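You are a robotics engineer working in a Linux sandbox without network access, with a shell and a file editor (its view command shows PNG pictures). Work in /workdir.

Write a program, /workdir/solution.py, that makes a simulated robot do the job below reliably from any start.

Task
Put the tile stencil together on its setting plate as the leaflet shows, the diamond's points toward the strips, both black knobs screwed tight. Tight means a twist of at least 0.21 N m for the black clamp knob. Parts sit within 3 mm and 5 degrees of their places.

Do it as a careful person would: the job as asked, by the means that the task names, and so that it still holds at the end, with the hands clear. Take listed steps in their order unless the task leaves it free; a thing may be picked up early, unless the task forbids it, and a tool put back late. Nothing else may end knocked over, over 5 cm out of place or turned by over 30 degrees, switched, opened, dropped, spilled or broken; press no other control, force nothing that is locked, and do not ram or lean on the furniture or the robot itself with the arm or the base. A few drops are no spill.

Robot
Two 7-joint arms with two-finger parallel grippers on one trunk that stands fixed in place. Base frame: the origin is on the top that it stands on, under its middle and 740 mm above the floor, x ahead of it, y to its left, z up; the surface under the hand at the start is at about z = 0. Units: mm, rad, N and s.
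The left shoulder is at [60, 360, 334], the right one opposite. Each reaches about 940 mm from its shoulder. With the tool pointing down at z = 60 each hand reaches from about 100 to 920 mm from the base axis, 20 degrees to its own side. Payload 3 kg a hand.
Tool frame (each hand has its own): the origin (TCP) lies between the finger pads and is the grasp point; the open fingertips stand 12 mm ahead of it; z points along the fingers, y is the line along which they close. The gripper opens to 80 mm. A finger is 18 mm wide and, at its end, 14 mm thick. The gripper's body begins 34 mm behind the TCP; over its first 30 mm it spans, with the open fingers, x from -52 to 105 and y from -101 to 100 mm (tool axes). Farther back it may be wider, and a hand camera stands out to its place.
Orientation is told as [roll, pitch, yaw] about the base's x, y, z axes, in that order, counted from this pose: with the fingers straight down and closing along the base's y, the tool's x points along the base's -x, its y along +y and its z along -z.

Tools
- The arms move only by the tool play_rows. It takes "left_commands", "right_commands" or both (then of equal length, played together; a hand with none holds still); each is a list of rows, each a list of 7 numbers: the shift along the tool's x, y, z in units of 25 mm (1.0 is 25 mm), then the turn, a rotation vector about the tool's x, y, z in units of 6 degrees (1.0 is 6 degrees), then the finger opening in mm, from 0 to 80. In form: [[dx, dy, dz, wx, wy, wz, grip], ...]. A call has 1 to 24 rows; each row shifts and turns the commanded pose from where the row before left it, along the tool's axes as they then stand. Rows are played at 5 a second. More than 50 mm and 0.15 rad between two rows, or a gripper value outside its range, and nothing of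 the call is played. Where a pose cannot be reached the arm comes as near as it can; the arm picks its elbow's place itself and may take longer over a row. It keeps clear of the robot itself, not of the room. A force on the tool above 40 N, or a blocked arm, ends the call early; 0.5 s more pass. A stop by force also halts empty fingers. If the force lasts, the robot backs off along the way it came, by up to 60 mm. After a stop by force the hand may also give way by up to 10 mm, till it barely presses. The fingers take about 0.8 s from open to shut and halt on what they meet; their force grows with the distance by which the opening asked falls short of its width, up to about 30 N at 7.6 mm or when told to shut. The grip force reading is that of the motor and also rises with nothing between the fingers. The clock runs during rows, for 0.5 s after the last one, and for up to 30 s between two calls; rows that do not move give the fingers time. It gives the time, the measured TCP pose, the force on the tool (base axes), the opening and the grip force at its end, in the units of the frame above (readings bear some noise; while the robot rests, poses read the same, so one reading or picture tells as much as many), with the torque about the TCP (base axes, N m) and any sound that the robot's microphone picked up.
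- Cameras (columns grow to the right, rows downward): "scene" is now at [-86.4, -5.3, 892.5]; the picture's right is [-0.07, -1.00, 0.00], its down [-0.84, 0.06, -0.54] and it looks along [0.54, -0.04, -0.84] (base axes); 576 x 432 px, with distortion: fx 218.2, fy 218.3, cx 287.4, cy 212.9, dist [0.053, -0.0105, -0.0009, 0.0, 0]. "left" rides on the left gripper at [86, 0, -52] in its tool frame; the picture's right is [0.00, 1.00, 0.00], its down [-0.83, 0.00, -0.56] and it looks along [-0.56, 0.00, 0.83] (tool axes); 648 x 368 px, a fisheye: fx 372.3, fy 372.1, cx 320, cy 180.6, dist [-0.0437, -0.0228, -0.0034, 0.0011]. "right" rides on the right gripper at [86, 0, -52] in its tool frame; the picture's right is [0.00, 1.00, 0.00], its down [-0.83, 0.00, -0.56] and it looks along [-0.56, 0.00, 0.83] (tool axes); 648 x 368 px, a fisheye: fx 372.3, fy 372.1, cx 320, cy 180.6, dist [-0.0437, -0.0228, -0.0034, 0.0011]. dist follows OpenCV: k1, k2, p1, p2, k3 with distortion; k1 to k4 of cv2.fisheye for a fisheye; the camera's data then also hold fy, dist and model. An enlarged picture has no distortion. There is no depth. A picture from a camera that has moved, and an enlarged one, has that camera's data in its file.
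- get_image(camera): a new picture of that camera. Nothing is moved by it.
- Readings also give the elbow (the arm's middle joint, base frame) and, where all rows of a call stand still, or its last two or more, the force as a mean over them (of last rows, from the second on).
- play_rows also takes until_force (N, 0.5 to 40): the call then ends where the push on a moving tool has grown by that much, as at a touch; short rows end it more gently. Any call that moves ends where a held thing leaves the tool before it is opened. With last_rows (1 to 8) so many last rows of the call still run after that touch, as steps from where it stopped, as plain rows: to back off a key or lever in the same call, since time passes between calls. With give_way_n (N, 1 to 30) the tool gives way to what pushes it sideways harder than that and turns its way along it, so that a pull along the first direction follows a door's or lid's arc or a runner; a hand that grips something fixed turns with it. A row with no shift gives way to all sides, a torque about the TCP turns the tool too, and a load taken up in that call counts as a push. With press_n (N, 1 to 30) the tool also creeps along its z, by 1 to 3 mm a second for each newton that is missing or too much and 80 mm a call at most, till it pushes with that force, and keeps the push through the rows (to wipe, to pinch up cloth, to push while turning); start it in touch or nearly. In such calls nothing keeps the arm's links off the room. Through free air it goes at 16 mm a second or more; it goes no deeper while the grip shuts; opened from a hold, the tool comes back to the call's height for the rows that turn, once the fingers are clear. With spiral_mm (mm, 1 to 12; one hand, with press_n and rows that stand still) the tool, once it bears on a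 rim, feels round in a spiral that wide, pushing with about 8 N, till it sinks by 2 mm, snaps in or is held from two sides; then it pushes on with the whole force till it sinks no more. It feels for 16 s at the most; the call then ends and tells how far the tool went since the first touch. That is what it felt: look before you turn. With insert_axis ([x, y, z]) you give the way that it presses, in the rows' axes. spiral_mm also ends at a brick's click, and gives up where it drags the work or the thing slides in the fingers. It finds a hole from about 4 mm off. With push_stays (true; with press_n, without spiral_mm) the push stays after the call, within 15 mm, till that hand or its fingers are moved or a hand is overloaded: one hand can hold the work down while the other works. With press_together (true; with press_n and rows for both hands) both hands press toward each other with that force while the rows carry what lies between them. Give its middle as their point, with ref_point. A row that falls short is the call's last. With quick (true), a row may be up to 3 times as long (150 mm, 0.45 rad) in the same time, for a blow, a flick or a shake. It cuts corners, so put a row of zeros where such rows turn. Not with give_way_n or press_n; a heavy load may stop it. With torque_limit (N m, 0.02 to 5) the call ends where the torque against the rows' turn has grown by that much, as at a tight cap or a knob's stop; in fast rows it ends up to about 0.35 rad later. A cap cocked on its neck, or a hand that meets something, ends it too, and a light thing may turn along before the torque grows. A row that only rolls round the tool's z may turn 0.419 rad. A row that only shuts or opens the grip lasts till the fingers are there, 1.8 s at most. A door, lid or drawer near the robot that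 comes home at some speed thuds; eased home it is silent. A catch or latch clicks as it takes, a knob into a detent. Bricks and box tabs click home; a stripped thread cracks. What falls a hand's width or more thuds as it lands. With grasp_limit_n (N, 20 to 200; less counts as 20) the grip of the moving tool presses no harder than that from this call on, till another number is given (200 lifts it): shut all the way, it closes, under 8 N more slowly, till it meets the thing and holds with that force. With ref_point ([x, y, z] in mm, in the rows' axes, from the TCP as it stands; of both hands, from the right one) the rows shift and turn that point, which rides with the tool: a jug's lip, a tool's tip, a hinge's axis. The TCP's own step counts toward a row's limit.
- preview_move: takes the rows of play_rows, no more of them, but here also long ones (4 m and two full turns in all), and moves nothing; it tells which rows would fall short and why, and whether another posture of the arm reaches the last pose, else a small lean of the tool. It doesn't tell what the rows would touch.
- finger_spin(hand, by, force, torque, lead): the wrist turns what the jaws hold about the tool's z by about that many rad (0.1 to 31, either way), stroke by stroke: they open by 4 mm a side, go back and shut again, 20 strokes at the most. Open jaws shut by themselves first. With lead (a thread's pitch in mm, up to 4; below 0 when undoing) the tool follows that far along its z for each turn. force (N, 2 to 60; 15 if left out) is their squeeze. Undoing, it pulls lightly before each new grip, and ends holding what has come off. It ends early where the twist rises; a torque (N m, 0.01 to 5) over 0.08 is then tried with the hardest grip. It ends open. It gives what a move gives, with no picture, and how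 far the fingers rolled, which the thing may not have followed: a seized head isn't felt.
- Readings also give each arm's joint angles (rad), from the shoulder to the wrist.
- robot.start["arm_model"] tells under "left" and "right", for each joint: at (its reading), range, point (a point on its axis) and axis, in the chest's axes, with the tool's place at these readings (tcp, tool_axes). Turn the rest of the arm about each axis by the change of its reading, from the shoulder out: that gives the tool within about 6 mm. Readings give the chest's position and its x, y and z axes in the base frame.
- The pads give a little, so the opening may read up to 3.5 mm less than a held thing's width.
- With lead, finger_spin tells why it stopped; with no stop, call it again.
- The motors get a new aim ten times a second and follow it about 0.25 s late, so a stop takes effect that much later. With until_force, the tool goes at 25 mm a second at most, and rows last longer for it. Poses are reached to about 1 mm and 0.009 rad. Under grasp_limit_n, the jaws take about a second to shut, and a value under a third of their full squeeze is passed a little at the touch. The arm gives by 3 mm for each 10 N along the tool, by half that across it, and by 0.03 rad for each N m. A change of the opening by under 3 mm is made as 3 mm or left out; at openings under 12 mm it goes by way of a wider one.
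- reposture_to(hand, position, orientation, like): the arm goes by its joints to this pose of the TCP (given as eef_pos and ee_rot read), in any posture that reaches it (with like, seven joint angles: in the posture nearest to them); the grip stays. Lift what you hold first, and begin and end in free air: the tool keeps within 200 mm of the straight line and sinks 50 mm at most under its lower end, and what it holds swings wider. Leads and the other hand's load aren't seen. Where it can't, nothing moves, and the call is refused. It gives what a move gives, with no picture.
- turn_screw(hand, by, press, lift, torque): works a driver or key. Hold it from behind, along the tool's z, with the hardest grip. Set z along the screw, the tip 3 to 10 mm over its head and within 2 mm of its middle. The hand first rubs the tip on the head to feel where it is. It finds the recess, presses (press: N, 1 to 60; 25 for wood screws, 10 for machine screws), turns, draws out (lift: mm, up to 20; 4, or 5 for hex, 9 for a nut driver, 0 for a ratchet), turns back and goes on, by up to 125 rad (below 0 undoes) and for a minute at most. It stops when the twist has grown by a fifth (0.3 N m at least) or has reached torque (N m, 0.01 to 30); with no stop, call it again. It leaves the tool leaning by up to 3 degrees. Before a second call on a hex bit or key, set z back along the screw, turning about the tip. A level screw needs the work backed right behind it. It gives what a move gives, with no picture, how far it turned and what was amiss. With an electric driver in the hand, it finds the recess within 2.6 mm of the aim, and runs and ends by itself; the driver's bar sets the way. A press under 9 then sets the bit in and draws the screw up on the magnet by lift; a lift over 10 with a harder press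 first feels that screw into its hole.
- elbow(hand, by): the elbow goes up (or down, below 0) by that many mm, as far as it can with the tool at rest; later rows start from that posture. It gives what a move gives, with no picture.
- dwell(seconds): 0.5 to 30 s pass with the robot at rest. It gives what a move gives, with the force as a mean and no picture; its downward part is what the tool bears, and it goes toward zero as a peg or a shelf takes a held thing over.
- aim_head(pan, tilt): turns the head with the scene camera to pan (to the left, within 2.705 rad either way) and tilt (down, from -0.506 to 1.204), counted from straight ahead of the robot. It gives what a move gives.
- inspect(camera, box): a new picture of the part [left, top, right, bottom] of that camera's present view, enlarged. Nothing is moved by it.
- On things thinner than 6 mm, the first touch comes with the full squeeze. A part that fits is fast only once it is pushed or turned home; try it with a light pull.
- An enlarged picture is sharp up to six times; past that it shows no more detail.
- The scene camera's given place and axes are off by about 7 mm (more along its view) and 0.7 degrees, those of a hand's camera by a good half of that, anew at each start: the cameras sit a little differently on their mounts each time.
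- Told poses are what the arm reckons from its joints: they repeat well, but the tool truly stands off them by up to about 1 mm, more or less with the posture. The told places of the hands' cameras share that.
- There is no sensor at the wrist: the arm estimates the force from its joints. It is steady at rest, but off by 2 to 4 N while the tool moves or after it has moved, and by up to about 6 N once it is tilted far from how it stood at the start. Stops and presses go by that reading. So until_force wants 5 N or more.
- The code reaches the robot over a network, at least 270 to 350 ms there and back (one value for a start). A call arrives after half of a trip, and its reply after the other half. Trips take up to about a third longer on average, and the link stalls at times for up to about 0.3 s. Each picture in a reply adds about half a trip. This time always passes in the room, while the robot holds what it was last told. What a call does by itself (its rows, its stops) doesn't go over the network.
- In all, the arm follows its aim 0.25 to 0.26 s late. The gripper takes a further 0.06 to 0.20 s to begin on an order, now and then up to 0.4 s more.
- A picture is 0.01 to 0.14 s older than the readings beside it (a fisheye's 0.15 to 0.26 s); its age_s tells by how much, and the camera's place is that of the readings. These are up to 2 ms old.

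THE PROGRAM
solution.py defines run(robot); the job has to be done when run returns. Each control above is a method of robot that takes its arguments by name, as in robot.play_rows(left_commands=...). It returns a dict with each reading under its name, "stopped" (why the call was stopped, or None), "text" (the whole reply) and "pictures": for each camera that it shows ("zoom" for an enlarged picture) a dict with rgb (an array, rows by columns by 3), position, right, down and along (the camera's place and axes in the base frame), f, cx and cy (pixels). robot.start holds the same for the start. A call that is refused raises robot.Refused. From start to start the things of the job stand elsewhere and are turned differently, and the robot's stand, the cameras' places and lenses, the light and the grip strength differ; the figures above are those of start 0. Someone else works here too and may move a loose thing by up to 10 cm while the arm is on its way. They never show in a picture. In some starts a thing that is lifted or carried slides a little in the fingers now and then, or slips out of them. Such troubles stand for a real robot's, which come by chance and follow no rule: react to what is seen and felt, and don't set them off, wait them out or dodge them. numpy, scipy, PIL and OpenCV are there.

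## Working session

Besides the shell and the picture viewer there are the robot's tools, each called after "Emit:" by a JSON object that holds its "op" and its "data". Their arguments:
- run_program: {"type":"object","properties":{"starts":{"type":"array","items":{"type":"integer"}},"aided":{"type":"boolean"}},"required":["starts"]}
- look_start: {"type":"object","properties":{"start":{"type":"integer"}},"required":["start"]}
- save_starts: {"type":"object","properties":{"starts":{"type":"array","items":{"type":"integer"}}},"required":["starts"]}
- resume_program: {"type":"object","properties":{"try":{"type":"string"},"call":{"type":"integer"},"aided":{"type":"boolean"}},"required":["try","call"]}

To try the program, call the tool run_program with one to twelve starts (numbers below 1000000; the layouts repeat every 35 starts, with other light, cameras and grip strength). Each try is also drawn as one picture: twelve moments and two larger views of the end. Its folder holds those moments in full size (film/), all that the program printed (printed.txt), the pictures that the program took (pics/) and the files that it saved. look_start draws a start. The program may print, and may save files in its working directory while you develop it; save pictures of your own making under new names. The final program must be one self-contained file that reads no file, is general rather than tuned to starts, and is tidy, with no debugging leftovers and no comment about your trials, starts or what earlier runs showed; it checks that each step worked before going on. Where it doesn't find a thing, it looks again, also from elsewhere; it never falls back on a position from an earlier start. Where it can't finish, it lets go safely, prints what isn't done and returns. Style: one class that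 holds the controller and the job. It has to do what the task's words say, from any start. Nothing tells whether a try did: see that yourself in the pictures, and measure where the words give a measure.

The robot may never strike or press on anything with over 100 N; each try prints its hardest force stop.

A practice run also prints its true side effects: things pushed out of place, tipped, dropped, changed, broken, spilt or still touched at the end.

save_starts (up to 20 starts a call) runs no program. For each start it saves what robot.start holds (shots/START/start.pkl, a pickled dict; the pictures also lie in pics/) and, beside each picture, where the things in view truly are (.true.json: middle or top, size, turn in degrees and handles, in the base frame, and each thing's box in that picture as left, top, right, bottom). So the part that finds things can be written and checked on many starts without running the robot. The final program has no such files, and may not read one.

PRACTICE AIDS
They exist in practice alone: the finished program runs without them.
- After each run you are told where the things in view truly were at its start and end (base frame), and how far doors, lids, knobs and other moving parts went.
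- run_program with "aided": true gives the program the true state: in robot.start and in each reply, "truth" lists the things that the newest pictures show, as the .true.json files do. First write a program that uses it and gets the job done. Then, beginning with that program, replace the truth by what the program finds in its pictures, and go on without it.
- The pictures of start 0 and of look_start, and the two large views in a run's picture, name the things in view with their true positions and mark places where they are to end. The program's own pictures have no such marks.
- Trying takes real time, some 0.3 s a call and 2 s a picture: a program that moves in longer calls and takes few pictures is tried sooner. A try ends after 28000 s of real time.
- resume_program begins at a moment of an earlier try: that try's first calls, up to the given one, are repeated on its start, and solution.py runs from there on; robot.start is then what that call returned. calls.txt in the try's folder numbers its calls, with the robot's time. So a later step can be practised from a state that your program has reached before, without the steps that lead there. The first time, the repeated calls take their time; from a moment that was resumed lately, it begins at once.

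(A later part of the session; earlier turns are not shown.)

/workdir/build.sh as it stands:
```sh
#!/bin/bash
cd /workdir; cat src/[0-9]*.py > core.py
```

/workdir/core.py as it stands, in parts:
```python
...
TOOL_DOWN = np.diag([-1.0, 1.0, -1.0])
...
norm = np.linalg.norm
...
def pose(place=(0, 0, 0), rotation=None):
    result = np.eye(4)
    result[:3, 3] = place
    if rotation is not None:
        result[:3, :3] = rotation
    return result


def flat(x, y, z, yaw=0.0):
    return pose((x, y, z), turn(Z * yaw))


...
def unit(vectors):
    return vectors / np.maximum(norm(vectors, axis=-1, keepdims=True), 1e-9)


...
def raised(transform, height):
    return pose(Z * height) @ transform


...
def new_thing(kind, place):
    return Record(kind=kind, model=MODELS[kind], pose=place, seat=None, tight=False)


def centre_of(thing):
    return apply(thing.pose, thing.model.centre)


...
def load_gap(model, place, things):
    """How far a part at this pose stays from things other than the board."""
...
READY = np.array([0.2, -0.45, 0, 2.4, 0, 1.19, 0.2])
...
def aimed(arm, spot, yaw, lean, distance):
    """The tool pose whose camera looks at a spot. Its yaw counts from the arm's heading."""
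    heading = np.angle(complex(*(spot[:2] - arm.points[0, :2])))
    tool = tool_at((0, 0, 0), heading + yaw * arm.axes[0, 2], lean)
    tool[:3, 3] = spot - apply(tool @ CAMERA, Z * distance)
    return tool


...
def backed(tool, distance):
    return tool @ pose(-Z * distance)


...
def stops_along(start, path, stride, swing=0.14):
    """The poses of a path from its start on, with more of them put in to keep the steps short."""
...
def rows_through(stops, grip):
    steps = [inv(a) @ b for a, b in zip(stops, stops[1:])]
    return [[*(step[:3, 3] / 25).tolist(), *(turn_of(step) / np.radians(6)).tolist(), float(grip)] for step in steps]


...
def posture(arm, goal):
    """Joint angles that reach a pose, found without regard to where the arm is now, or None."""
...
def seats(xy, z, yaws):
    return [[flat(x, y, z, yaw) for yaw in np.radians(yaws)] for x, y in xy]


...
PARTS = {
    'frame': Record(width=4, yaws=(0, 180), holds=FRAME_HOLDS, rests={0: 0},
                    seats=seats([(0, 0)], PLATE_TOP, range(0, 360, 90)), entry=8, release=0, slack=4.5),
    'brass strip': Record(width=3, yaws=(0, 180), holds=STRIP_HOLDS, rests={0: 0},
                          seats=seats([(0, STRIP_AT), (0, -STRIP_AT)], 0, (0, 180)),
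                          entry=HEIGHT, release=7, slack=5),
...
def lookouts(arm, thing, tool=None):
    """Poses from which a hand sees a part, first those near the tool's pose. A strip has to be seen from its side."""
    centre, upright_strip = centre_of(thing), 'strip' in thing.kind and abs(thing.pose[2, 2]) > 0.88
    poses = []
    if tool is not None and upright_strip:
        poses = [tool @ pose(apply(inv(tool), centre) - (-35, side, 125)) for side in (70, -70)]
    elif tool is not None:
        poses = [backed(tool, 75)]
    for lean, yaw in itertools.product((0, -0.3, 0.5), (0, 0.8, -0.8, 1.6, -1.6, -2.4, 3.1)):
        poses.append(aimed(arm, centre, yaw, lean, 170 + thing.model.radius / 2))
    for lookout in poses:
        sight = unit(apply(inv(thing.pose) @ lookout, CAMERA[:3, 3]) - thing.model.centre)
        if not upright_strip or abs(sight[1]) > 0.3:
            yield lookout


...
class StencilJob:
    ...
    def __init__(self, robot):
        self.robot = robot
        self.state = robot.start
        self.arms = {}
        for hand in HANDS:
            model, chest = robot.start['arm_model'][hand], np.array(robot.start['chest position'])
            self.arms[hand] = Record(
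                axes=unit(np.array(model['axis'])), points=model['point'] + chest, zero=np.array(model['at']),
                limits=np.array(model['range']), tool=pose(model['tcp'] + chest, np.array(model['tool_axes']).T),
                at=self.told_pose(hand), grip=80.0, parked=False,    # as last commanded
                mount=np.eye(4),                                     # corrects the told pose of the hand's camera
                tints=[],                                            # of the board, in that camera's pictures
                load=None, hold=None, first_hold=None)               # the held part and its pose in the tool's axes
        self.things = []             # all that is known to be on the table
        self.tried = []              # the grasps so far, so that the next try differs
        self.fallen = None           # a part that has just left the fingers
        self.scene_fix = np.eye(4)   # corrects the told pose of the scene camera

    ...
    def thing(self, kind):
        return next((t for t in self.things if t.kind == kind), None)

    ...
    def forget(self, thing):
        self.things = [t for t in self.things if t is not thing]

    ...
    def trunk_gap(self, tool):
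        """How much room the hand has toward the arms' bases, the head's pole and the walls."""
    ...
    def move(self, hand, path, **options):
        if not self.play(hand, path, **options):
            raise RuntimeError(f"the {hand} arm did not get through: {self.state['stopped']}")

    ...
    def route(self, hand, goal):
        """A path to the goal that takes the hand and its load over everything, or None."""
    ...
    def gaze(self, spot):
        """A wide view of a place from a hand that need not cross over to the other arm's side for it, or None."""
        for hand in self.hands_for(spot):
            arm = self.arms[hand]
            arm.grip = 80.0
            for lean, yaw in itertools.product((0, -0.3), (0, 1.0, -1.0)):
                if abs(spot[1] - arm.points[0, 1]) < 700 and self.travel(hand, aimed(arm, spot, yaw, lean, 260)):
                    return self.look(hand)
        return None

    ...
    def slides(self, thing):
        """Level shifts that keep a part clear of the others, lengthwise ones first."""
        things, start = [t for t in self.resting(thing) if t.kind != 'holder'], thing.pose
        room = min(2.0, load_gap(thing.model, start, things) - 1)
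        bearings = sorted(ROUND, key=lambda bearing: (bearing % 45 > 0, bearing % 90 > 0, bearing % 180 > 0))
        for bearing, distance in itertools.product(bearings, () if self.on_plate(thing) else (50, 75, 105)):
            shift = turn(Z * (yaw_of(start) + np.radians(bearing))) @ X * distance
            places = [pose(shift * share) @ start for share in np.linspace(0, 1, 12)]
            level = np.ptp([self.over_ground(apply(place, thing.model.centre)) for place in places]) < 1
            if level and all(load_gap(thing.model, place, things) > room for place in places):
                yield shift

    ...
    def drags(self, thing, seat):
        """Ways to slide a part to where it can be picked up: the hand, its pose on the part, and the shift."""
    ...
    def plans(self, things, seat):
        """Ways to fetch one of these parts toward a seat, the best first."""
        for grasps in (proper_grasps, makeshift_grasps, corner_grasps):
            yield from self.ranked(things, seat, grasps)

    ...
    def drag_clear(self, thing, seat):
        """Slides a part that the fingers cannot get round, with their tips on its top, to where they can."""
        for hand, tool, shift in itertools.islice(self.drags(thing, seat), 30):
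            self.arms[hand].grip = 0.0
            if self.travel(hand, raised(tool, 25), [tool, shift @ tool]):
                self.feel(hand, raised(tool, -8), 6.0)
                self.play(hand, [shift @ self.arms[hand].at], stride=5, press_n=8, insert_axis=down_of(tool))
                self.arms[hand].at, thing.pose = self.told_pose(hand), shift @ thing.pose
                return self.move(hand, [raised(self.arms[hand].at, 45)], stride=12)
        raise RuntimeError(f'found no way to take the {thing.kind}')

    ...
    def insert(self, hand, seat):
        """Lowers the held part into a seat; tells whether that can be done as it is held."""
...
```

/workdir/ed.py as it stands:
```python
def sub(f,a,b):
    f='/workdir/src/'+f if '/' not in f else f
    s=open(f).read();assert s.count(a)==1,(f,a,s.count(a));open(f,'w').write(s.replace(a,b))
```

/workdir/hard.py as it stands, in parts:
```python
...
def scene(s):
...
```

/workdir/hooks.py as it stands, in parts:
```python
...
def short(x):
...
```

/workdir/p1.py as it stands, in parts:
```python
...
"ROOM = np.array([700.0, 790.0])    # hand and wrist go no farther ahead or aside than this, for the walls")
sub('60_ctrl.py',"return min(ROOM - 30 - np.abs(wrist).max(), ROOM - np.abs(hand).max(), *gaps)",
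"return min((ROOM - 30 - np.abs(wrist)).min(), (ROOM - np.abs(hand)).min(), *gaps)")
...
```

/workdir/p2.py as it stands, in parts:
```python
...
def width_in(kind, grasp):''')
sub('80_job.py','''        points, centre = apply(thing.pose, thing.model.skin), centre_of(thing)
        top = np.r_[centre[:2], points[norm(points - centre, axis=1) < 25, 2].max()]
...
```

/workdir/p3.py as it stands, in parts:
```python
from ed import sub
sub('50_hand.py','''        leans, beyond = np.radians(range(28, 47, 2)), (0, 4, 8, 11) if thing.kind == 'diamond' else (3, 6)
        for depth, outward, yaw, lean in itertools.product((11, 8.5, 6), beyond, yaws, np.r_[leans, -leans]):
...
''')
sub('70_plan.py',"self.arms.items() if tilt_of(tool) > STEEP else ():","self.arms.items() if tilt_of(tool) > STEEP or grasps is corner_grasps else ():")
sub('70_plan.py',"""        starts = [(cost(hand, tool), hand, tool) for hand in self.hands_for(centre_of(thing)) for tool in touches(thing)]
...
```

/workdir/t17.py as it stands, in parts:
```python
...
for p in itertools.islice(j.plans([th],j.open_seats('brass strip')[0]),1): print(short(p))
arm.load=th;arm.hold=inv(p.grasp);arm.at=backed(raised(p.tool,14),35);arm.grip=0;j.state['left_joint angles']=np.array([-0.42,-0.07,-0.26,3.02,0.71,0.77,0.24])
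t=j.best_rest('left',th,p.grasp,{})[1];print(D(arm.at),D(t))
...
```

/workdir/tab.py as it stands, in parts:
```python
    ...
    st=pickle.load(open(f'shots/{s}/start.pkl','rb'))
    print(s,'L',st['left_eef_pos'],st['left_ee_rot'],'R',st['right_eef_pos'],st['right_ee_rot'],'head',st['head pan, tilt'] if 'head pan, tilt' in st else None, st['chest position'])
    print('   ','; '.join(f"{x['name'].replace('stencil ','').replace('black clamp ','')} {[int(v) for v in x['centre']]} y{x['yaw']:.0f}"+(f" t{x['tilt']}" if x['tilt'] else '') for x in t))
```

```bash
cd /workdir && export OMP_NUM_THREADS=1 OPENBLAS_NUM_THREADS=1 && cat > p4.py <<'EOF'
from ed import sub
sub('70_plan.py','''        """Level shifts that keep a part clear of the others, lengthwise ones first."""''','''        """Level shifts that keep a part clear of the others and end well off the arms' bases, lengthwise ones first."""''')
sub('70_plan.py','''            if level and all(load_gap(''','''            roomy = min(norm(centre_of(thing)[:2] + shift[:2] - arm.points[0, :2]) for arm in self.arms.values()) > 132
            if level and roomy and all(load_gap(''')
sub('80_job.py','''                return self.move(hand, [raised(self.arms[hand].at, 45)], stride=12)
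''','''                lifted = raised(self.arms[hand].at, 20)
                return self.move(hand, [lifted, backed(lifted, 50)], stride=12)
''')
sub('50_hand.py',"itertools.product((0, -0.3, 0.5), (0, 0.8,","itertools.product((0, -0.3, 0.5, 0.9), (0, 0.8,")
sub('60_ctrl.py',"for lean, yaw in itertools.product((0, -0.3), (0, 1.0, -1.0)):","for lean, yaw in itertools.product((0, -0.3, 0.9), (0, 1.0, -1.0)):")
EOF
python3 p4.py && ./build.sh && awk 'length>120' core.py; cat > h9.py <<'EOF'
from hard import *
j=scene(32);th=j.thing('diamond');seat=PARTS['diamond'].seats[-1];t=time.time()
j.forget(j.thing('knob'));k=new_thing('knob',flat(190,-428,0));j.things.append(k)
def ok(h,T): return j.trunk_gap(T)>0 and posture(j.arms[h],T) is not None and j.route(h,T) is not None
print('gaze',[(l,y,round(j.trunk_gap(aimed(j.arms['right'],np.array((170,-390,0.)),y,l,260))),ok('right',aimed(j.arms['right'],np.array((170,-390,0.)),y,l,260))) for l in (0,-.3,.9) for y in (0,1,-1)])
p0=th.pose;last=None
for h,T,sh in itertools.islice(j.drags(th,seat),0,16):
    j.arms[h].grip=0
    print(h,short(T),sh[:2,3].round(),'room',round(j.trunk_gap(T),1),round(j.trunk_gap(sh@T),1),round(time.time()-t,1),flush=True)
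    if last is not None and np.allclose(last,sh): continue
    last=sh
    th.pose=sh@p0;at=j.arms[h].at
    j.arms[h].at=backed(raised(sh@T,20),50);j.state[h+'_joint angles']=posture(j.arms[h],j.arms[h].at);j.arms[h].grip=80
    ps=list(itertools.islice(j.plans([th],seat),3))
    print('   ',[(p.hand,short(p.tool),round(j.trunk_gap(p.tool))) for p in ps])
    print('   ',[(short(L),round(j.trunk_gap(L))) for L in lookouts(j.arms[h],th,ps[0].tool) if ok(h,L)])
    th.pose=p0;j.arms[h].at=at;j.state[h+'_joint angles']=READY
j.forget(th)
print([(p.hand,short(p.tool),round(j.trunk_gap(p.tool))) for p in itertools.islice(j.plans([k],PARTS['knob'].seats[0]),4)])
EOF
timeout 100 python3 h9.py
```

```text
gaze [(0, 0, -120, np.False_), (0, 1, -110, np.False_), (0, -1, -110, np.False_), (-0.3, 0, -123, np.False_), (-0.3, 1, -71, np.False_), (-0.3, -1, -71, np.False_), (0.9, 0, 79, True), (0.9, 1, 50, True), (0.9, -1, 50, True)]
right (177.5,-393.4,44.7 y162.0 t118.7) [ -32. -100.] room 14.2 36.9 2.2
    [('right', '(133.2,-494.9,22.5 y105.0 t129.0)', 25), ('right', '(133.2,-494.9,25.5 y105.0 t129.0)', 25), ('right', '(133.0,-494.3,23.2 y105.0 t135.0)', 13)]
    [('(164.3,-547.7,89.5 y119.1 t128.4)', 7), ('(196.6,-506.4,89.5 y164.9 t128.4)', 70)]
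right (178.2,-389.7,44.7 y177.0 t118.7) [ -32. -100.] room 12.1 9.8 4.3
right (175.9,-396.7,44.7 y147.0 t118.7) [ -32. -100.] room 10.7 46.5 4.3
right (176.6,-393.1,45.1 y162.0 t122.7) [ -32. -100.] room 6.1 33.5 4.3
right (177.5,-393.4,44.7 y162.0 t118.7) [23. 71.] room 14.2 30.6 5.9
    [('left', '(197.0,-315.6,29.4 y12.0 t150.0)', 15), ('left', '(187.8,-317.5,31.9 y12.0 t150.0)', 6), ('right', '(194.2,-316.2,32.3 y-168.0 t127.5)', 17)]
    [('(251.1,-296.4,89.5 y-161.6 t128.4)', 76), ('(216.5,-257.0,89.5 y-115.8 t128.4)', 57), ('(247.0,-348.7,89.5 y152.6 t128.4)', 57)]
right (178.2,-389.7,44.7 y177.0 t118.7) [23. 71.] room 12.1 35.3 8.7
right (175.9,-396.7,44.7 y147.0 t118.7) [23. 71.] room 10.7 12.7 8.7
right (176.6,-393.1,45.1 y162.0 t122.7) [23. 71.] room 6.1 23.5 8.7
right (177.5,-393.4,44.7 y162.0 t118.7) [  5. 105.] room 14.2 9.8 10.5
    [('left', '(179.3,-282.1,29.4 y12.0 t150.0)', 10), ('left', '(170.1,-284.0,31.9 y12.0 t150.0)', 1), ('right', '(176.6,-282.6,32.3 y-168.0 t127.5)', 12)]
    [('(224.9,-245.8,89.5 y-145.3 t128.4)', 75), ('(180.6,-217.7,89.5 y-99.5 t128.4)', 56), ('(235.6,-297.2,89.5 y168.9 t128.4)', 56)]
right (178.2,-389.7,44.7 y177.0 t118.7) [  5. 105.] room 12.1 29.4 12.5
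right (173.7,-392.2,44.7 y162.0 t118.7) [  5. 105.] room 10.2 5.9 12.5
right (174.2,-389.5,44.7 y177.0 t118.7) [  5. 105.] room 8.1 25.9 12.5
[('right', '(192.4,-427.4,27.2 y-165.0 t129.0)', 18), ('right', '(191.4,-427.6,24.4 y-165.0 t135.0)', 9), ('right', '(191.4,-427.6,27.4 y-165.0 t135.0)', 9), ('left', '(189.2,-428.2,27.5 y15.0 t148.0)', 2)]
```

```bash
cd /workdir && ./build.sh && cp core.py solution.py && cp core.py old/core_044.py && awk 'length>120' solution.py; python3 -m pyflakes solution.py 2>&1 | head; python3 -c "import solution" && grep -n "^class \|^import\|^from\|open(\|print(" solution.py; grep -n "TWIST\b" solution.py; sed -n '/^def corner_grasps/,/^def width_in/p' solution.py; head -20 solution.py
```

```text
python3.13: No module named pyflakes
6:import heapq
7:import itertools
8:from types import SimpleNamespace as Record
10:import cv2
11:import numpy as np
12:from scipy.optimize import least_squares
13:from scipy.spatial import cKDTree
14:from scipy.spatial.transform import Rotation
908:class StencilJob:
1897:            print(f'Setback: {setback}')
1929:                print(f'Not done: {len(self.open_seats(kind))} x {kind}')
1931:            print('Not done: a knob is on its stud, but was not felt to be tight')
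def corner_grasps(thing):
    """Ways to pick a small part up in a cramped place: from a slant, by its top, with the pads' lower corners."""
    if thing.model.radius < 30:
        top = np.r_[centre_of(thing)[:2], apply(thing.pose, thing.model.corners)[:, 2].max()]
        level = min(thing.pose[:3, :2].T, key=lambda axis: abs(axis[2]))
        yaws = np.arctan2(level[1], level[0]) + np.radians(PARTS[thing.kind].yaws)
        leans = np.radians(np.r_[-46:-27:2, 48:65:2])
        beyond = (0, 4, 8, 11) if thing.kind == 'diamond' else (3, 6)
        for depth, outward, yaw, lean in itertools.product((11, 8.5, 6), beyond, yaws, leans):
            corner = tool_at(top + turn(Z * yaw) @ (outward * np.sign(lean), 0, -depth), yaw, lean)
            yield inv(thing.pose) @ corner @ pose((9 * np.sign(lean), 0, -FINGERTIP)), outward / 3 - depth


def touches(thing):
    """Poses in which the tips of the shut fingers rest on a part's top, the most upright ones first."""
    points, centre = apply(thing.pose, thing.model.skin), centre_of(thing)
    top = np.r_[centre[:2], points[norm(points - centre, axis=1) < 25, 2].max()]
    yaws = yaw_of(thing.pose) + np.radians((90, 270, 180, *ROUND))
    slants = [(0, 0), (-0.4, 6), (0.4, 6), *itertools.product((-0.6, -0.65, -0.7, -0.75, -0.8, 1, 1.07), (4, 8))]
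    for (lean, outward), yaw in itertools.product(slants, yaws):
        corner = tool_at(top + turn(Z * yaw) @ X * outward * np.sign(lean), yaw, lean)
        yield corner @ pose((9 * np.sign(lean), 0, -FINGERTIP))


def width_in(kind, grasp):
"""Assembles the tile stencil on its setting plate.

Parts are found by colour and shape, and measured by fitting the edges of their
models to the pictures. Lengths are in mm, angles in rad, poses are 4 x 4 matrices.
"""
import heapq
import itertools
from types import SimpleNamespace as Record

import cv2
import numpy as np
from scipy.optimize import least_squares
from scipy.spatial import cKDTree
from scipy.spatial.transform import Rotation

# ---------------------------------------------------------------- poses

X, Y, Z = np.eye(3)
TOOL_DOWN = np.diag([-1.0, 1.0, -1.0])
inv = np.linalg.inv
```

Emit:
{"op": "run_program", "data": {"starts": [67,68,63,175,179,183,187,191,195,199]}}

```text
start 67: the program ran to its end; ended at 1407 s after 641 calls; force stops 0; side effects: none; picture: runs/044_start67/film.png
truly, at the start (base frame, mm): setting plate middle [396.0, -50.0, 19.0], turned 179.0 degrees; stencil frame middle [451.0, -378.0, 31.0], turned -165.0 degrees; brass strip middle [248.0, 265.0, 23.0], turned -90.0 degrees; copper strip middle [303.0, 265.0, 23.0], turned -90.0 degrees; brass strip middle [413.0, 265.0, 23.0], turned -90.0 degrees; copper strip middle [358.0, 265.0, 23.0], turned -90.0 degrees; brass ring middle [162.0, -130.0, 11.0], turned -170.0 degrees; brass ring middle [154.0, -267.0, 11.0], turned -21.0 degrees; brass ring middle [231.0, -170.0, 23.0], turned -90.0 degrees; brass ring middle [249.0, -255.0, 23.0], turned -95.0 degrees; stencil handle middle [478.0, 265.0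, 37.0], turned -90.0 degrees; black clamp knob middle [315.0, -236.0, 22.0], turned 120.0 degrees; stencil leaflet middle [639.0, 30.0, 133.0], turned -92.0 degrees; stencil ware board middle [353.0, 0.0, 10.0], turned -90.0 degrees
truly, at the end (base frame, mm): setting plate middle [396.0, -50.0, 19.0], turned 179.0 degrees; stencil frame middle [396.0, -50.0, 37.0], turned -91.0 degrees; brass strip middle [419.0, -50.0, 29.0], turned -91.0 degrees; copper strip middle [395.0, -74.0, 29.0], turned -1.0 degrees; brass strip middle [371.0, -49.0, 29.0], turned -91.0 degrees; copper strip middle [396.0, -26.0, 29.0], turned -1.0 degrees; brass ring middle [445.0, -3.0, 29.0], turned -176.0 degrees; brass ring middle [443.0, -99.0, 29.0], turned 95.0 degrees; brass ring middle [348.0, -1.0, 29.0], turned -160.0 degrees; brass ring middle [346.0, -98.0, 29.0], turned 92.0 degrees; copper diamond middle [395.0, -50.0, 29.0], turned -137.0 degrees; stencil handle middle [396.0, -50.0, 65.0], turned 89.0 degrees; black clamp knob middle [398.0, 38.0, 53.0], turned -51.0 degrees; black clamp knob middle [393.0, -138.0, 53.0], turned 81.0 degrees
Setback: the left arm did not get through: stopped in row 8 (left hand): the held thing left the tool; the commanded pose is now the measured one

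start 68: the program ran to its end; ended at 1899 s after 777 calls; force stops 1, the hardest at 40 N; side effects: none; picture: runs/044_start68/film.png
truly, at the start (base frame, mm): setting plate middle [314.0, 204.0, 19.0], turned -178.0 degrees; stencil frame middle [460.0, -168.0, 31.0], turned -172.0 degrees; copper strip middle [253.0, 415.0, 23.0], turned -90.0 degrees; brass strip middle [363.0, 415.0, 23.0], turned -90.0 degrees; copper strip middle [308.0, 415.0, 23.0], turned -90.0 degrees; brass ring middle [253.0, -20.0, 23.0], turned -90.0 degrees; brass ring middle [112.0, 1.0, 11.0], turned 163.0 degrees; brass ring middle [243.0, -92.0, 23.0], turned -54.0 degrees; brass ring middle [111.0, -74.0, 11.0], turned 88.0 degrees; copper diamond middle [119.0, -129.0, 16.0], turned -170.0 degrees; stencil handle middle [516.0, 399.0, 33.0], turned 174.0 degrees; black clamp knob middle [188.0, -284.0, 10.0], turned -20.0 degrees; black clamp knob middle [118.0, -183.0, 10.0], turned 61.0 degrees; stencil leaflet middle [585.0, 150.0, 133.0], turned -90.0 degrees; stencil ware board middle [303.0, 150.0, 10.0], turned -90.0 degrees
truly, at the end (base frame, mm): setting plate middle [316.0, 205.0, 19.0], turned -179.0 degrees; stencil frame middle [316.0, 205.0, 37.0], turned -89.0 degrees; brass strip middle [340.0, 206.0, 29.0], turned -89.0 degrees; copper strip middle [316.0, 181.0, 29.0], turned -179.0 degrees; brass strip middle [292.0, 205.0, 29.0], turned -89.0 degrees; copper strip middle [315.0, 229.0, 29.0], turned 1.0 degrees; brass ring middle [267.0, 252.0, 29.0], turned -122.0 degrees; brass ring middle [269.0, 156.0, 29.0], turned 30.0 degrees; brass ring middle [363.0, 254.0, 29.0], turned -57.0 degrees; brass ring middle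 [365.0, 158.0, 29.0], turned -14.0 degrees; copper diamond middle [316.0, 205.0, 29.0], turned 136.0 degrees; stencil handle middle [316.0, 205.0, 65.0], turned 90.0 degrees; black clamp knob middle [317.0, 117.0, 53.0], turned 28.0 degrees; black clamp knob middle [315.0, 293.0, 53.0], turned -138.0 degrees
Setback: the brass strip did not go home
Setback: the brass strip would not go in
Setback: the brass strip did not go home
Setback: the right arm did not get through: stopped in row 13 (right hand): the held thing left the tool; the commanded pose is now the measured one

start 63: the program ran to its end; ended at 1133 s after 475 calls; force stops 1, the hardest at 40 N; side effects: none; picture: runs/044_start63/film.png
truly, at the start (base frame, mm): setting plate middle [395.0, 110.0, 19.0], turned 89.0 degrees; stencil frame middle [484.0, -300.0, 31.0], turned 84.0 degrees; brass strip middle [248.0, 315.0, 23.0], turned -90.0 degrees; copper strip middle [303.0, 315.0, 23.0], turned -90.0 degrees; brass strip middle [413.0, 315.0, 23.0], turned -90.0 degrees; copper strip middle [358.0, 315.0, 23.0], turned -90.0 degrees; brass ring middle [303.0, -199.0, 23.0], turned -48.0 degrees; brass ring middle [146.0, -210.0, 11.0], turned -75.0 degrees; brass ring middle [239.0, -97.0, 23.0], turned 25.0 degrees; brass ring middle [231.0, -192.0, 23.0], turned -90.0 degrees; copper diamond middle [171.0, -337.0, 11.0], turned -87.0 degrees; stencil handle middle [555.0, 324.0, 34.0], turned -18.0 degrees; black clamp knob middle [201.0, -282.0, 22.0], turned -141.0 degrees; black clamp knob middle [322.0, -290.0, 22.0], turned 172.0 degrees; stencil leaflet middle [635.0, 50.0, 133.0], turned -90.0 degrees; stencil ware board middle [353.0, 50.0, 10.0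], turned -90.0 degrees
truly, at the end (base frame, mm): setting plate middle [395.0, 110.0, 19.0], turned 89.0 degrees; stencil frame middle [395.0, 110.0, 37.0], turned 89.0 degrees; brass strip middle [418.0, 110.0, 29.0], turned -91.0 degrees; copper strip middle [395.0, 134.0, 29.0], turned 179.0 degrees; brass strip middle [370.0, 111.0, 29.0], turned -91.0 degrees; copper strip middle [394.0, 86.0, 29.0], turned 179.0 degrees; brass ring middle [444.0, 158.0, 29.0], turned -61.0 degrees; brass ring middle [441.0, 62.0, 29.0], turned -112.0 degrees; brass ring middle [347.0, 160.0, 29.0], turned 35.0 degrees; brass ring middle [345.0, 63.0, 29.0], turned -110.0 degrees; copper diamond middle [395.0, 111.0, 29.0], turned -46.0 degrees; stencil handle middle [394.0, 110.0, 65.0], turned 89.0 degrees; black clamp knob middle [393.0, 22.0, 53.0], turned -43.0 degrees; black clamp knob middle [397.0, 198.0, 53.0], turned 140.0 degrees
Setback: the fingers missed the ring
Setback: the right arm did not get through: stopped in row 8 (right hand): the force on the tool passed its limit at 40 N (the readings are from after the stop); the commanded pose is now the measured one

start 175: the program ran to its end; ended at 1193 s after 523 calls; force stops 0; side effects: none; picture: runs/044_start175/film.png
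truly, at the start (base frame, mm): setting plate middle [385.0, 156.0, 19.0], turned -10.0 degrees; stencil frame middle [460.0, -216.0, 30.0], turned -12.0 degrees; brass strip middle [248.0, 415.0, 23.0], turned -90.0 degrees; copper strip middle [303.0, 415.0, 23.0], turned -90.0 degrees; brass strip middle [413.0, 415.0, 23.0], turned -90.0 degrees; copper strip middle [358.0, 415.0, 23.0], turned -90.0 degrees; brass ring middle [239.0, -85.0, 23.0], turned -23.0 degrees; brass ring middle [303.0, -92.0, 23.0], turned -90.0 degrees; brass ring middle [249.0, -20.0, 23.0], turned -94.0 degrees; brass ring middle [159.0, -33.0, 11.0], turned 54.0 degrees; copper diamond middle [165.0, -142.0, 17.0], turned 44.0 degrees; stencil handle middle [559.0, 431.0, 33.0], turned 18.0 degrees; black clamp knob middle [184.0, -279.0, 11.0], turned -112.0 degrees; black clamp knob middle [242.0, -170.0, 22.0], turned -172.0 degrees; stencil leaflet middle [639.0, 156.0, 133.0], turned -92.0 degrees; stencil ware board middle [353.0, 150.0, 10.0], turned -90.0 degrees
truly, at the end (base frame, mm): setting plate middle [385.0, 156.0, 19.0], turned -10.0 degrees; stencil frame middle [385.0, 156.0, 37.0], turned 79.0 degrees; brass strip middle [408.0, 152.0, 29.0], turned 80.0 degrees; copper strip middle [380.0, 132.0, 29.0], turned 170.0 degrees; brass strip middle [361.0, 160.0, 29.0], turned -100.0 degrees; copper strip middle [389.0, 180.0, 29.0], turned -10.0 degrees; brass ring middle [441.0, 195.0, 29.0], turned 39.0 degrees; brass ring middle [345.0, 212.0, 29.0], turned -68.0 degrees; brass ring middle [329.0, 117.0, 29.0], turned -92.0 degrees; brass ring middle [424.0, 100.0, 29.0], turned -111.0 degrees; copper diamond middle [385.0, 156.0, 29.0], turned -55.0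 degrees; stencil handle middle [384.0, 156.0, 65.0], turned 79.0 degrees; black clamp knob middle [368.0, 69.0, 53.0], turned -156.0 degrees; black clamp knob middle [401.0, 242.0, 53.0], turned 169.0 degrees

start 179: the program ran to its end; ended at 1033 s after 531 calls; force stops 0; side effects: none; picture: runs/044_start179/film.png
truly, at the start (base frame, mm): setting plate middle [353.0, 150.0, 19.0], turned -90.0 degrees; stencil frame middle [434.0, -206.0, 31.0], turned 172.0 degrees; brass strip middle [248.0, 415.0, 23.0], turned -90.0 degrees; copper strip middle [303.0, 415.0, 23.0], turned -90.0 degrees; brass strip middle [413.0, 415.0, 23.0], turned -90.0 degrees; copper strip middle [358.0, 415.0, 23.0], turned -90.0 degrees; brass ring middle [299.0, 3.0, 23.0], turned -113.0 degrees; brass ring middle [272.0, -96.0, 23.0], turned 50.0 degrees; brass ring middle [178.0, -14.0, 19.0], turned -168.0 degrees; brass ring middle [171.0, -99.0, 18.0], turned -21.0 degrees; copper diamond middle [176.0, -178.0, 18.0], turned -86.0 degrees; stencil handle middle [559.0, 472.0, 25.0], turned -107.0 degrees; black clamp knob middle [262.0, -193.0, 22.0], turned -72.0 degrees; black clamp knob middle [158.0, -262.0, 10.0], turned -134.0 degrees; stencil leaflet middle [635.0, 150.0, 133.0], turned -90.0 degrees; stencil ware board middle [353.0, 150.0, 10.0], turned -90.0 degrees
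truly, at the end (base frame, mm): setting plate middle [353.0, 150.0, 19.0], turned -90.0 degrees; stencil frame middle [353.0, 150.0, 37.0], turned -90.0 degrees; brass strip middle [377.0, 150.0, 29.0], turned 90.0 degrees; copper strip middle [353.0, 126.0, 29.0], turned 180.0 degrees; brass strip middle [329.0, 150.0, 29.0], turned -90.0 degrees; copper strip middle [353.0, 174.0, 29.0], turned 0.0 degrees; brass ring middle [305.0, 102.0, 29.0], turned -53.0 degrees; brass ring middle [401.0, 198.0, 29.0], turned 72.0 degrees; brass ring middle [401.0, 103.0, 29.0], turned 105.0 degrees; brass ring middle [304.0, 199.0, 29.0], turned -49.0 degrees; copper diamond middle [352.0, 151.0, 29.0], turned -135.0 degrees; stencil handle middle [353.0, 151.0, 65.0], turned -90.0 degrees; black clamp knob middle [353.0, 238.0, 54.0], turned 63.0 degrees; black clamp knob middle [158.0, -262.0, 10.0], turned -134.0 degrees; stencil ware board middle [353.0, 150.0, 10.0], turned -90.0 degrees; stencil leaflet middle [635.0, 150.0, 133.0], turned -90.0 degrees
ft arm did not get through: None
Setback: the left arm did not get through: None
Setback: the left arm did not get through: None
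Setback: the left arm did not get through: None
Setback: the left arm did not get through: None
Setback: the left arm did not get through: None
Setback: the left arm did not get through: None
Setback: the left arm did not get through: None
Setback: the left arm did not get through: None
Setback: the left arm did not get through: None
Setback: the left arm did not get through: None
Setback: the left arm did not get through: None
Setback: the left arm did not get through: None
Setback: the left arm did not get through: None
Setback: the left arm did not get through: None
Setback: the left arm did not get through: None
Setback: the left arm did not get through: None
Setback: the left arm did not get through: None
Setback: the left arm did not get through: None
Setback: the left arm did not get through: None
Setback: the left arm did not get through: None
Setback: the left arm did not get through: None
Setback: the left arm did not get through: None
Setback: the left arm did not get through: None
Setback: the left arm did not get through: None
Setback: the left arm did not get through: None
Setback: the left arm did not get through: None
Setback: the left arm did not get through: None
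Setback: the left arm did not get through: None
Setback: the left arm did not get through: None
Setback: the left arm did not get through: None
Setback: the left arm did not get through: None
Setback: the left arm did not get through: None
Setback: the left arm did not get through: None
Setback: the left arm did not get through: None
Setback: the left arm did not get through: None
Setback: the left arm did not get through: None
Setback: the left arm did not get through: None
Setback: the left arm did not get through: None
Setback: the left arm did not get through: None
Setback: the left arm did not get through: None
Setback: the left arm did not get through: None
Setback: the left arm did not get through: None
Setback: the left arm did not get through: None
Setback: the left arm did not get through: None
Setback: the left arm did not get through: None
Setback: the left arm did not get through: None
Setback: the left arm did not get through: None
Setback: the left arm did not get through: None
Setback: the left arm did not get through: None
Setback: the left arm did not get through: None
Setback: the left arm did not get through: None
Not done: 2 x knob

start 183: the program ran to its end; ended at 1417 s after 548 calls; force stops 0; side effects: none; picture: runs/044_start183/film.png
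truly, at the start (base frame, mm): setting plate middle [353.0, 150.0, 19.0], turned -90.0 degrees; stencil frame middle [493.0, -158.0, 31.0], turned -173.0 degrees; brass strip middle [248.0, 415.0, 23.0], turned -90.0 degrees; copper strip middle [303.0, 415.0, 23.0], turned -90.0 degrees; brass strip middle [413.0, 415.0, 23.0], turned -90.0 degrees; copper strip middle [358.0, 415.0, 23.0], turned -90.0 degrees; brass ring middle [132.0, -4.0, 11.0], turned -102.0 degrees; brass ring middle [303.0, -92.0, 23.0], turned -90.0 degrees; brass ring middle [284.0, -25.0, 23.0], turned 146.0 degrees; brass ring middle [178.0, -69.0, 19.0], turned -6.0 degrees; copper diamond middle [241.0, -163.0, 23.0], turned -168.0 degrees; stencil handle middle [480.0, 491.0, 37.0], turned 81.0 degrees; black clamp knob middle [171.0, -218.0, 10.0], turned 33.0 degrees; black clamp knob middle [266.0, -250.0, 22.0], turned -128.0 degrees; stencil leaflet middle [639.0, 162.0, 133.0], turned -88.0 degrees; stencil ware board middle [353.0, 150.0, 10.0], turned -90.0 degrees
truly, at the end (base frame, mm): setting plate middle [357.0, 151.0, 19.0], turned -92.0 degrees; stencil frame middle [357.0, 151.0, 37.0], turned -92.0 degrees; brass strip middle [381.0, 150.0, 29.0], turned 88.0 degrees; copper strip middle [356.0, 127.0, 29.0], turned 178.0 degrees; brass strip middle [333.0, 152.0, 29.0], turned -92.0 degrees; copper strip middle [358.0, 175.0, 29.0], turned -2.0 degrees; brass ring middle [404.0, 101.0, 29.0], turned 58.0 degrees; brass ring middle [406.0, 198.0, 29.0], turned -65.0 degrees; brass ring middle [307.0, 104.0, 29.0], turned 137.0 degrees; brass ring middle [310.0, 200.0, 29.0], turned -7.0 degrees; copper diamond middle [357.0, 151.0, 29.0], turned -137.0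 degrees; stencil handle middle [357.0, 151.0, 65.0], turned -91.0 degrees; black clamp knob middle [354.0, 63.0, 53.0], turned -99.0 degrees; black clamp knob middle [359.0, 239.0, 53.0], turned -175.0 degrees
Setback: the left arm did not get through: stopped in row 18 (left hand): the held thing left the tool; the commanded pose is now the measured one

start 187: the program ran to its end; ended at 1151 s after 481 calls; force stops 0; side effects: none; picture: runs/044_start187/film.png
truly, at the start (base frame, mm): setting plate middle [373.0, 121.0, 19.0], turned 141.0 degrees; stencil frame middle [368.0, -304.0, 31.0], turned 88.0 degrees; brass strip middle [248.0, 365.0, 23.0], turned -90.0 degrees; copper strip middle [303.0, 365.0, 23.0], turned -90.0 degrees; brass strip middle [413.0, 365.0, 23.0], turned -90.0 degrees; copper strip middle [358.0, 365.0, 23.0], turned -90.0 degrees; brass ring middle [151.0, -90.0, 11.0], turned -178.0 degrees; brass ring middle [303.0, -142.0, 23.0], turned -90.0 degrees; brass ring middle [254.0, -83.0, 23.0], turned -5.0 degrees; brass ring middle [231.0, -142.0, 23.0], turned -90.0 degrees; copper diamond middle [159.0, -194.0, 11.0], turned -133.0 degrees; stencil handle middle [538.0, 422.0, 34.0], turned 119.0 degrees; black clamp knob middle [194.0, -249.0, 22.0], turned 169.0 degrees; black clamp knob middle [203.0, -304.0, 22.0], turned -162.0 degrees; stencil leaflet middle [635.0, 100.0, 133.0], turned -90.0 degrees; stencil ware board middle [353.0, 100.0, 10.0], turned -90.0 degrees
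truly, at the end (base frame, mm): setting plate middle [373.0, 121.0, 19.0], turned 141.0 degrees; stencil frame middle [373.0, 121.0, 37.0], turned -129.0 degrees; brass strip middle [391.0, 106.0, 29.0], turned -129.0 degrees; copper strip middle [358.0, 102.0, 29.0], turned -39.0 degrees; brass strip middle [354.0, 136.0, 29.0], turned 51.0 degrees; copper strip middle [388.0, 140.0, 29.0], turned -39.0 degrees; brass ring middle [305.0, 113.0, 29.0], turned -148.0 degrees; brass ring middle [440.0, 129.0, 29.0], turned -89.0 degrees; brass ring middle [365.0, 189.0, 29.0], turned -107.0 degrees; brass ring middle [380.0, 53.0, 29.0], turned -128.0 degrees; copper diamond middle [372.0, 121.0, 29.0], turned 6.0 degrees; stencil handle middle [373.0, 121.0, 65.0], turned 51.0 degrees; black clamp knob middle [428.0, 189.0, 53.0], turned -71.0 degrees; black clamp knob middle [317.0, 53.0, 53.0], turned -23.0 degrees
Setback: the right arm did not get through: stopped in row 22 (right hand): the held thing left the tool; the commanded pose is now the measured one

start 191: the program ran to its end; ended at 1027 s after 433 calls; force stops 0; side effects: none; picture: runs/044_start191/film.png
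truly, at the start (base frame, mm): setting plate middle [404.0, 168.0, 19.0], turned -176.0 degrees; stencil frame middle [442.0, -96.0, 31.0], turned -86.0 degrees; brass strip middle [248.0, 415.0, 23.0], turned -90.0 degrees; copper strip middle [303.0, 415.0, 23.0], turned -90.0 degrees; brass strip middle [413.0, 415.0, 23.0], turned -90.0 degrees; copper strip middle [358.0, 415.0, 23.0], turned -90.0 degrees; brass ring middle [132.0, -1.0, 11.0], turned 175.0 degrees; brass ring middle [259.0, -101.0, 23.0], turned 103.0 degrees; brass ring middle [208.0, -7.0, 23.0], turned -117.0 degrees; brass ring middle [158.0, -83.0, 11.0], turned 12.0 degrees; copper diamond middle [292.0, -193.0, 23.0], turned -87.0 degrees; stencil handle middle [478.0, 415.0, 37.0], turned -90.0 degrees; black clamp knob middle [192.0, -257.0, 22.0], turned -60.0 degrees; black clamp knob middle [164.0, -197.0, 10.0], turned 179.0 degrees; stencil leaflet middle [635.0, 150.0, 133.0], turned -90.0 degrees; stencil ware board middle [353.0, 150.0, 10.0], turned -90.0 degrees
truly, at the end (base frame, mm): setting plate middle [404.0, 168.0, 19.0], turned -176.0 degrees; stencil frame middle [404.0, 168.0, 37.0], turned -86.0 degrees; brass strip middle [428.0, 170.0, 29.0], turned 94.0 degrees; copper strip middle [406.0, 144.0, 29.0], turned -176.0 degrees; brass strip middle [380.0, 167.0, 29.0], turned -86.0 degrees; copper strip middle [402.0, 192.0, 29.0], turned 4.0 degrees; brass ring middle [455.0, 124.0, 29.0], turned 10.0 degrees; brass ring middle [352.0, 213.0, 29.0], turned 102.0 degrees; brass ring middle [449.0, 220.0, 29.0], turned -125.0 degrees; brass ring middle [359.0, 117.0, 29.0], turned 24.0 degrees; copper diamond middle [404.0, 168.0, 29.0], turned -41.0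 degrees; stencil handle middle [403.0, 168.0, 65.0], turned -86.0 degrees; black clamp knob middle [398.0, 256.0, 53.0], turned 71.0 degrees; black clamp knob middle [409.0, 80.0, 53.0], turned -45.0 degrees

start 195: the program ran to its end; ended at 1083 s after 437 calls; force stops 1, the hardest at 40 N; side effects: none; picture: runs/044_start195/film.png
truly, at the start (base frame, mm): setting plate middle [353.0, 150.0, 19.0], turned -90.0 degrees; stencil frame middle [428.0, -115.0, 31.0], turned -90.0 degrees; brass strip middle [248.0, 415.0, 23.0], turned -90.0 degrees; copper strip middle [303.0, 415.0, 23.0], turned -90.0 degrees; brass strip middle [413.0, 415.0, 23.0], turned -90.0 degrees; copper strip middle [358.0, 415.0, 23.0], turned -90.0 degrees; brass ring middle [303.0, -20.0, 23.0], turned -90.0 degrees; brass ring middle [131.0, -28.0, 11.0], turned 32.0 degrees; brass ring middle [155.0, -116.0, 11.0], turned -153.0 degrees; brass ring middle [231.0, -92.0, 23.0], turned -90.0 degrees; copper diamond middle [318.0, -78.0, 23.0], turned 140.0 degrees; stencil handle middle [478.0, 415.0, 37.0], turned -90.0 degrees; black clamp knob middle [192.0, -234.0, 22.0], turned 126.0 degrees; black clamp knob middle [274.0, -189.0, 22.0], turned 158.0 degrees; stencil leaflet middle [633.0, 180.0, 133.0], turned -90.0 degrees; stencil ware board middle [353.0, 150.0, 10.0], turned -90.0 degrees
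truly, at the end (base frame, mm): setting plate middle [353.0, 151.0, 19.0], turned -90.0 degrees; stencil frame middle [353.0, 151.0, 37.0], turned -91.0 degrees; brass strip middle [377.0, 151.0, 29.0], turned 90.0 degrees; copper strip middle [353.0, 127.0, 29.0], turned 180.0 degrees; brass strip middle [329.0, 151.0, 29.0], turned -90.0 degrees; copper strip middle [353.0, 175.0, 29.0], turned 0.0 degrees; brass ring middle [305.0, 199.0, 29.0], turned -84.0 degrees; brass ring middle [401.0, 103.0, 29.0], turned -119.0 degrees; brass ring middle [305.0, 103.0, 29.0], turned -149.0 degrees; brass ring middle [401.0, 199.0, 29.0], turned -68.0 degrees; copper diamond middle [353.0, 151.0, 29.0], turned 135.0 degrees; stencil handle middle [353.0, 151.0, 65.0], turned 89.0 degrees; black clamp knob middle [352.0, 63.0, 53.0], turned -132.0 degrees; black clamp knob middle [354.0, 239.0, 53.0], turned -48.0 degrees

start 199: the program ran to its end; ended at 1171 s after 473 calls; force stops 0; side effects: none; picture: runs/044_start199/film.png
truly, at the start (base frame, mm): setting plate middle [383.0, 128.0, 19.0], turned -2.0 degrees; stencil frame middle [459.0, -180.0, 31.0], turned 179.0 degrees; brass strip middle [248.0, 415.0, 23.0], turned -90.0 degrees; copper strip middle [303.0, 415.0, 23.0], turned -90.0 degrees; brass strip middle [413.0, 415.0, 23.0], turned -90.0 degrees; copper strip middle [358.0, 415.0, 23.0], turned -90.0 degrees; brass ring middle [303.0, -20.0, 23.0], turned -90.0 degrees; brass ring middle [135.0, -80.0, 11.0], turned -125.0 degrees; brass ring middle [208.0, -16.0, 23.0], turned 165.0 degrees; brass ring middle [298.0, -101.0, 23.0], turned 141.0 degrees; copper diamond middle [137.0, -185.0, 11.0], turned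 -62.0 degrees; stencil handle middle [478.0, 415.0, 37.0], turned -90.0 degrees; black clamp knob middle [168.0, -236.0, 13.0], turned -99.0 degrees; black clamp knob middle [310.0, -258.0, 22.0], turned 102.0 degrees; stencil leaflet middle [637.0, 166.0, 133.0], turned -90.0 degrees; stencil ware board middle [353.0, 150.0, 10.0], turned -90.0 degrees
truly, at the end (base frame, mm): setting plate middle [383.0, 128.0, 19.0], turned -2.0 degrees; stencil frame middle [383.0, 128.0, 37.0], turned -92.0 degrees; brass strip middle [407.0, 128.0, 29.0], turned 88.0 degrees; copper strip middle [382.0, 104.0, 29.0], turned 178.0 degrees; brass strip middle [359.0, 129.0, 29.0], turned 88.0 degrees; copper strip middle [384.0, 152.0, 29.0], turned -2.0 degrees; brass ring middle [333.0, 82.0, 29.0], turned -45.0 degrees; brass ring middle [430.0, 79.0, 29.0], turned -56.0 degrees; brass ring middle [432.0, 175.0, 29.0], turned 167.0 degrees; brass ring middle [337.0, 179.0, 29.0], turned 132.0 degrees; copper diamond middle [383.0, 129.0, 29.0], turned -47.0 degrees; stencil handle middle [383.0, 128.0, 65.0], turned 88.0 degrees; black clamp knob middle [379.0, 40.0, 53.0], turned -108.0 degrees; black clamp knob middle [386.0, 216.0, 53.0], turned -96.0 degrees
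Setback: the left arm did not get through: stopped in row 5 (left hand): the held thing left the tool; the commanded pose is now the measured one
```

```bash
cd /workdir; uniq -c runs/044_start179/printed.txt | cut -c1-250; grep -n "finger_spin" runs/044_start179/calls.txt; n=$(grep "finger_spin" runs/044_start179/calls.txt | head -1 | awk '{print $1}'); sed -n "$((n-22)),$((n+25))p" runs/044_start179/calls.txt | tr '\n' ';'; ls runs/044_start179/pics | tail -8; ls runs/044_start179/film
```

```text
     96 Setback: the left arm did not get through: None
      1 Not done: 2 x knob
368:368 708.8 s finger_spin
369:369 770.8 s finger_spin
370:370 772.9 s finger_spin
346 589.1 s play_rows;347 589.4 s get_image;348 604.3 s preview_move;349 607.7 s play_rows;350 608.1 s get_image;351 620.2 s preview_move;352 621.6 s play_rows;353 623.0 s play_rows;354 626.2 s play_rows;355 628.0 s play_rows;356 630.5 s play_rows;357 630.8 s get_image;358 631.5 s preview_move;359 634.2 s play_rows;360 634.6 s preview_move;361 636.5 s play_rows;362 636.9 s preview_move;363 639.5 s play_rows;364 639.8 s get_image;365 641.9 s play_rows;366 642.3 s get_image;367 644.4 s play_rows;368 708.8 s finger_spin;369 770.8 s finger_spin;370 772.9 s finger_spin;371 774.8 s play_rows;372 775.8 s play_rows;373 777.2 s play_rows;374 778.3 s play_rows;375 779.7 s play_rows;376 780.8 s play_rows;377 785.0 s play_rows;378 786.5 s play_rows;379 787.5 s play_rows;380 789.0 s play_rows;381 790.0 s play_rows;382 791.1 s play_rows;383 792.5 s play_rows;384 793.7 s play_rows;385 795.1 s play_rows;386 796.2 s play_rows;387 800.5 s play_rows;388 802.0 s play_rows;389 803.1 s play_rows;390 804.6 s play_rows;391 805.6 s play_rows;392 810.0 s play_rows;393 811.4 s play_rows;394_left.json
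394_left.png
402_left.json
402_left.png
409_left.json
409_left.png
411_left.json
411_left.png
00_0s.png
01_39s.png
02_64s.png
03_102s.png
04_158s.png
05_226s.png
06_285s.png
07_402s.png
08_551s.png
09_811s.png
10_901s.png
11_1033s.png
```

View /workdir/runs/044_start179/film.png

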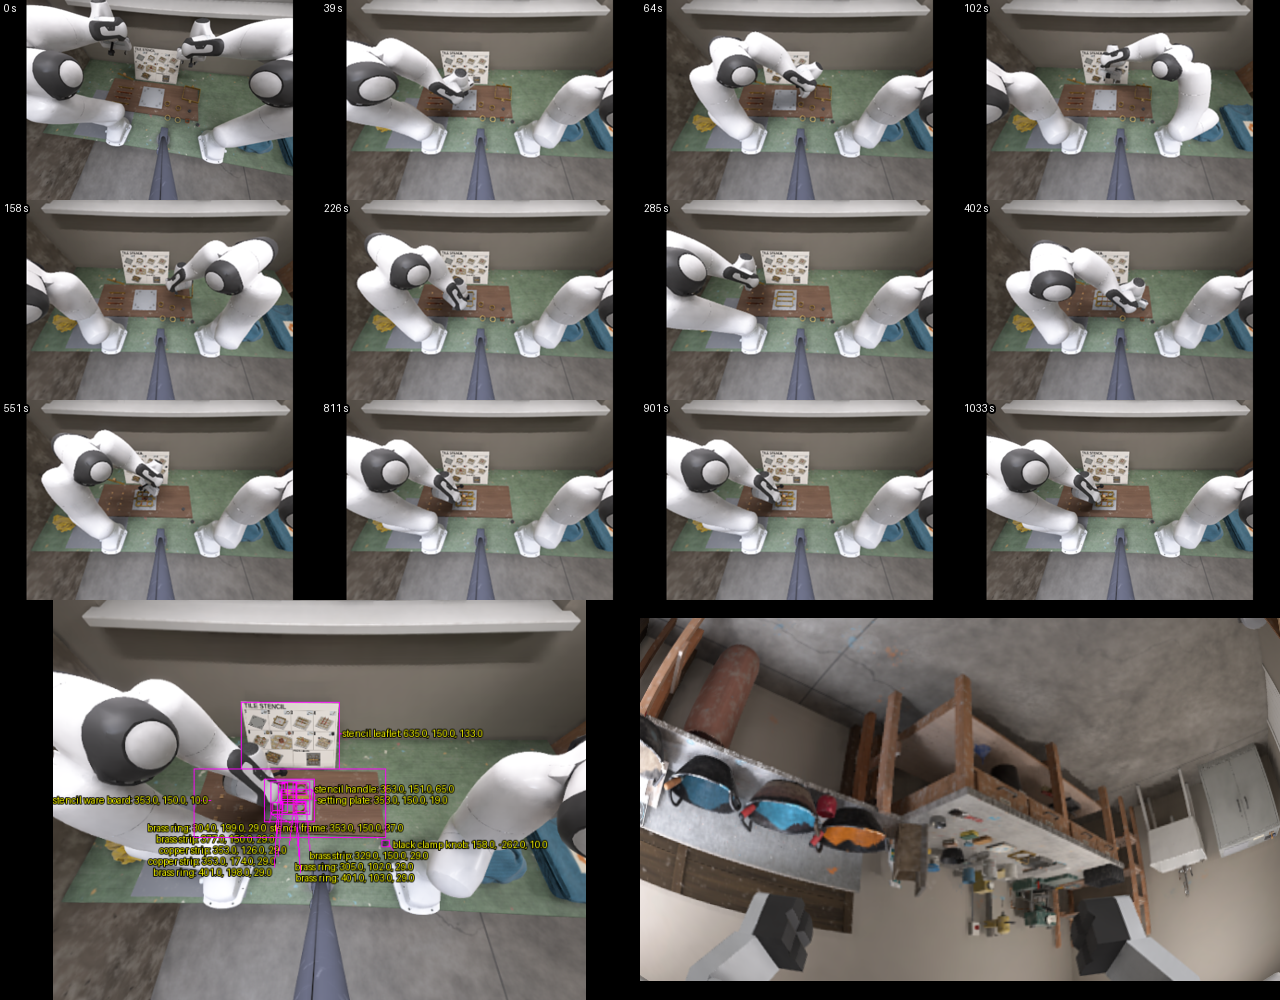

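```bash
cd /workdir && cat > solution.py <<'EOF'
import sys
sys.path.insert(0,'/workdir')
from core import *
def run(robot):
    def show(tag,r):
        print(tag,'| stopped',r.get('stopped'),'|',r['text'].split('clock')[0][:420].replace('\n',' '),'|',r.get('left_eef_pos'),r.get('left_ee_rot'),r.get('left_joint angles'),r.get('left_elbow'),r.get('left_opening'),r.get('left_ft_force'),[(k,v) for k,v in r.items() if 'short' in k or 'roll' in k],flush=True);return r
    s=show('start',robot.start);print('arm_model' in s)
    def told(r): return pose(r['left_eef_pos'],Rotation.from_euler('xyz',r['left_ee_rot']).as_matrix()@TOOL_DOWN)
    T=told(s)
    def rows(T,path,stride=8): return rows_through(stops_along(T,path,stride),41)
    out=unit(np.r_[T[:2,3]-(60,360),0])
    for tag,G in (('up',raised(T,24)),('up+out',pose(out*5+Z*24)@T),('roll+',T@flat(0,0,0,0.3)),('roll-',T@flat(0,0,0,-0.3))):
        show('pre '+tag,robot.preview_move(left_commands=rows(T,[G])))
    r=show('open',robot.play_rows(left_commands=[[0,0,0,0,0,0,41]]*3))
    T=told(r);r=show('up',robot.play_rows(left_commands=rows(T,[raised(T,24)])))
    r=show('elbow',robot.elbow(hand='left',by=200))
    T=told(r);r=show('up',robot.play_rows(left_commands=rows(T,[raised(T,24)])))
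    T=told(r);r=show('up+out',robot.play_rows(left_commands=rows(T,[pose(out*5+Z*24)@T])))
    T=told(r);G=raised(T,60)
    try: show('repost',robot.reposture_to(hand='left',position=G[:3,3].tolist(),orientation=r['left_ee_rot']))
    except robot.Refused as e: print('refused',e)
EOF
```

```text
(no output)
```

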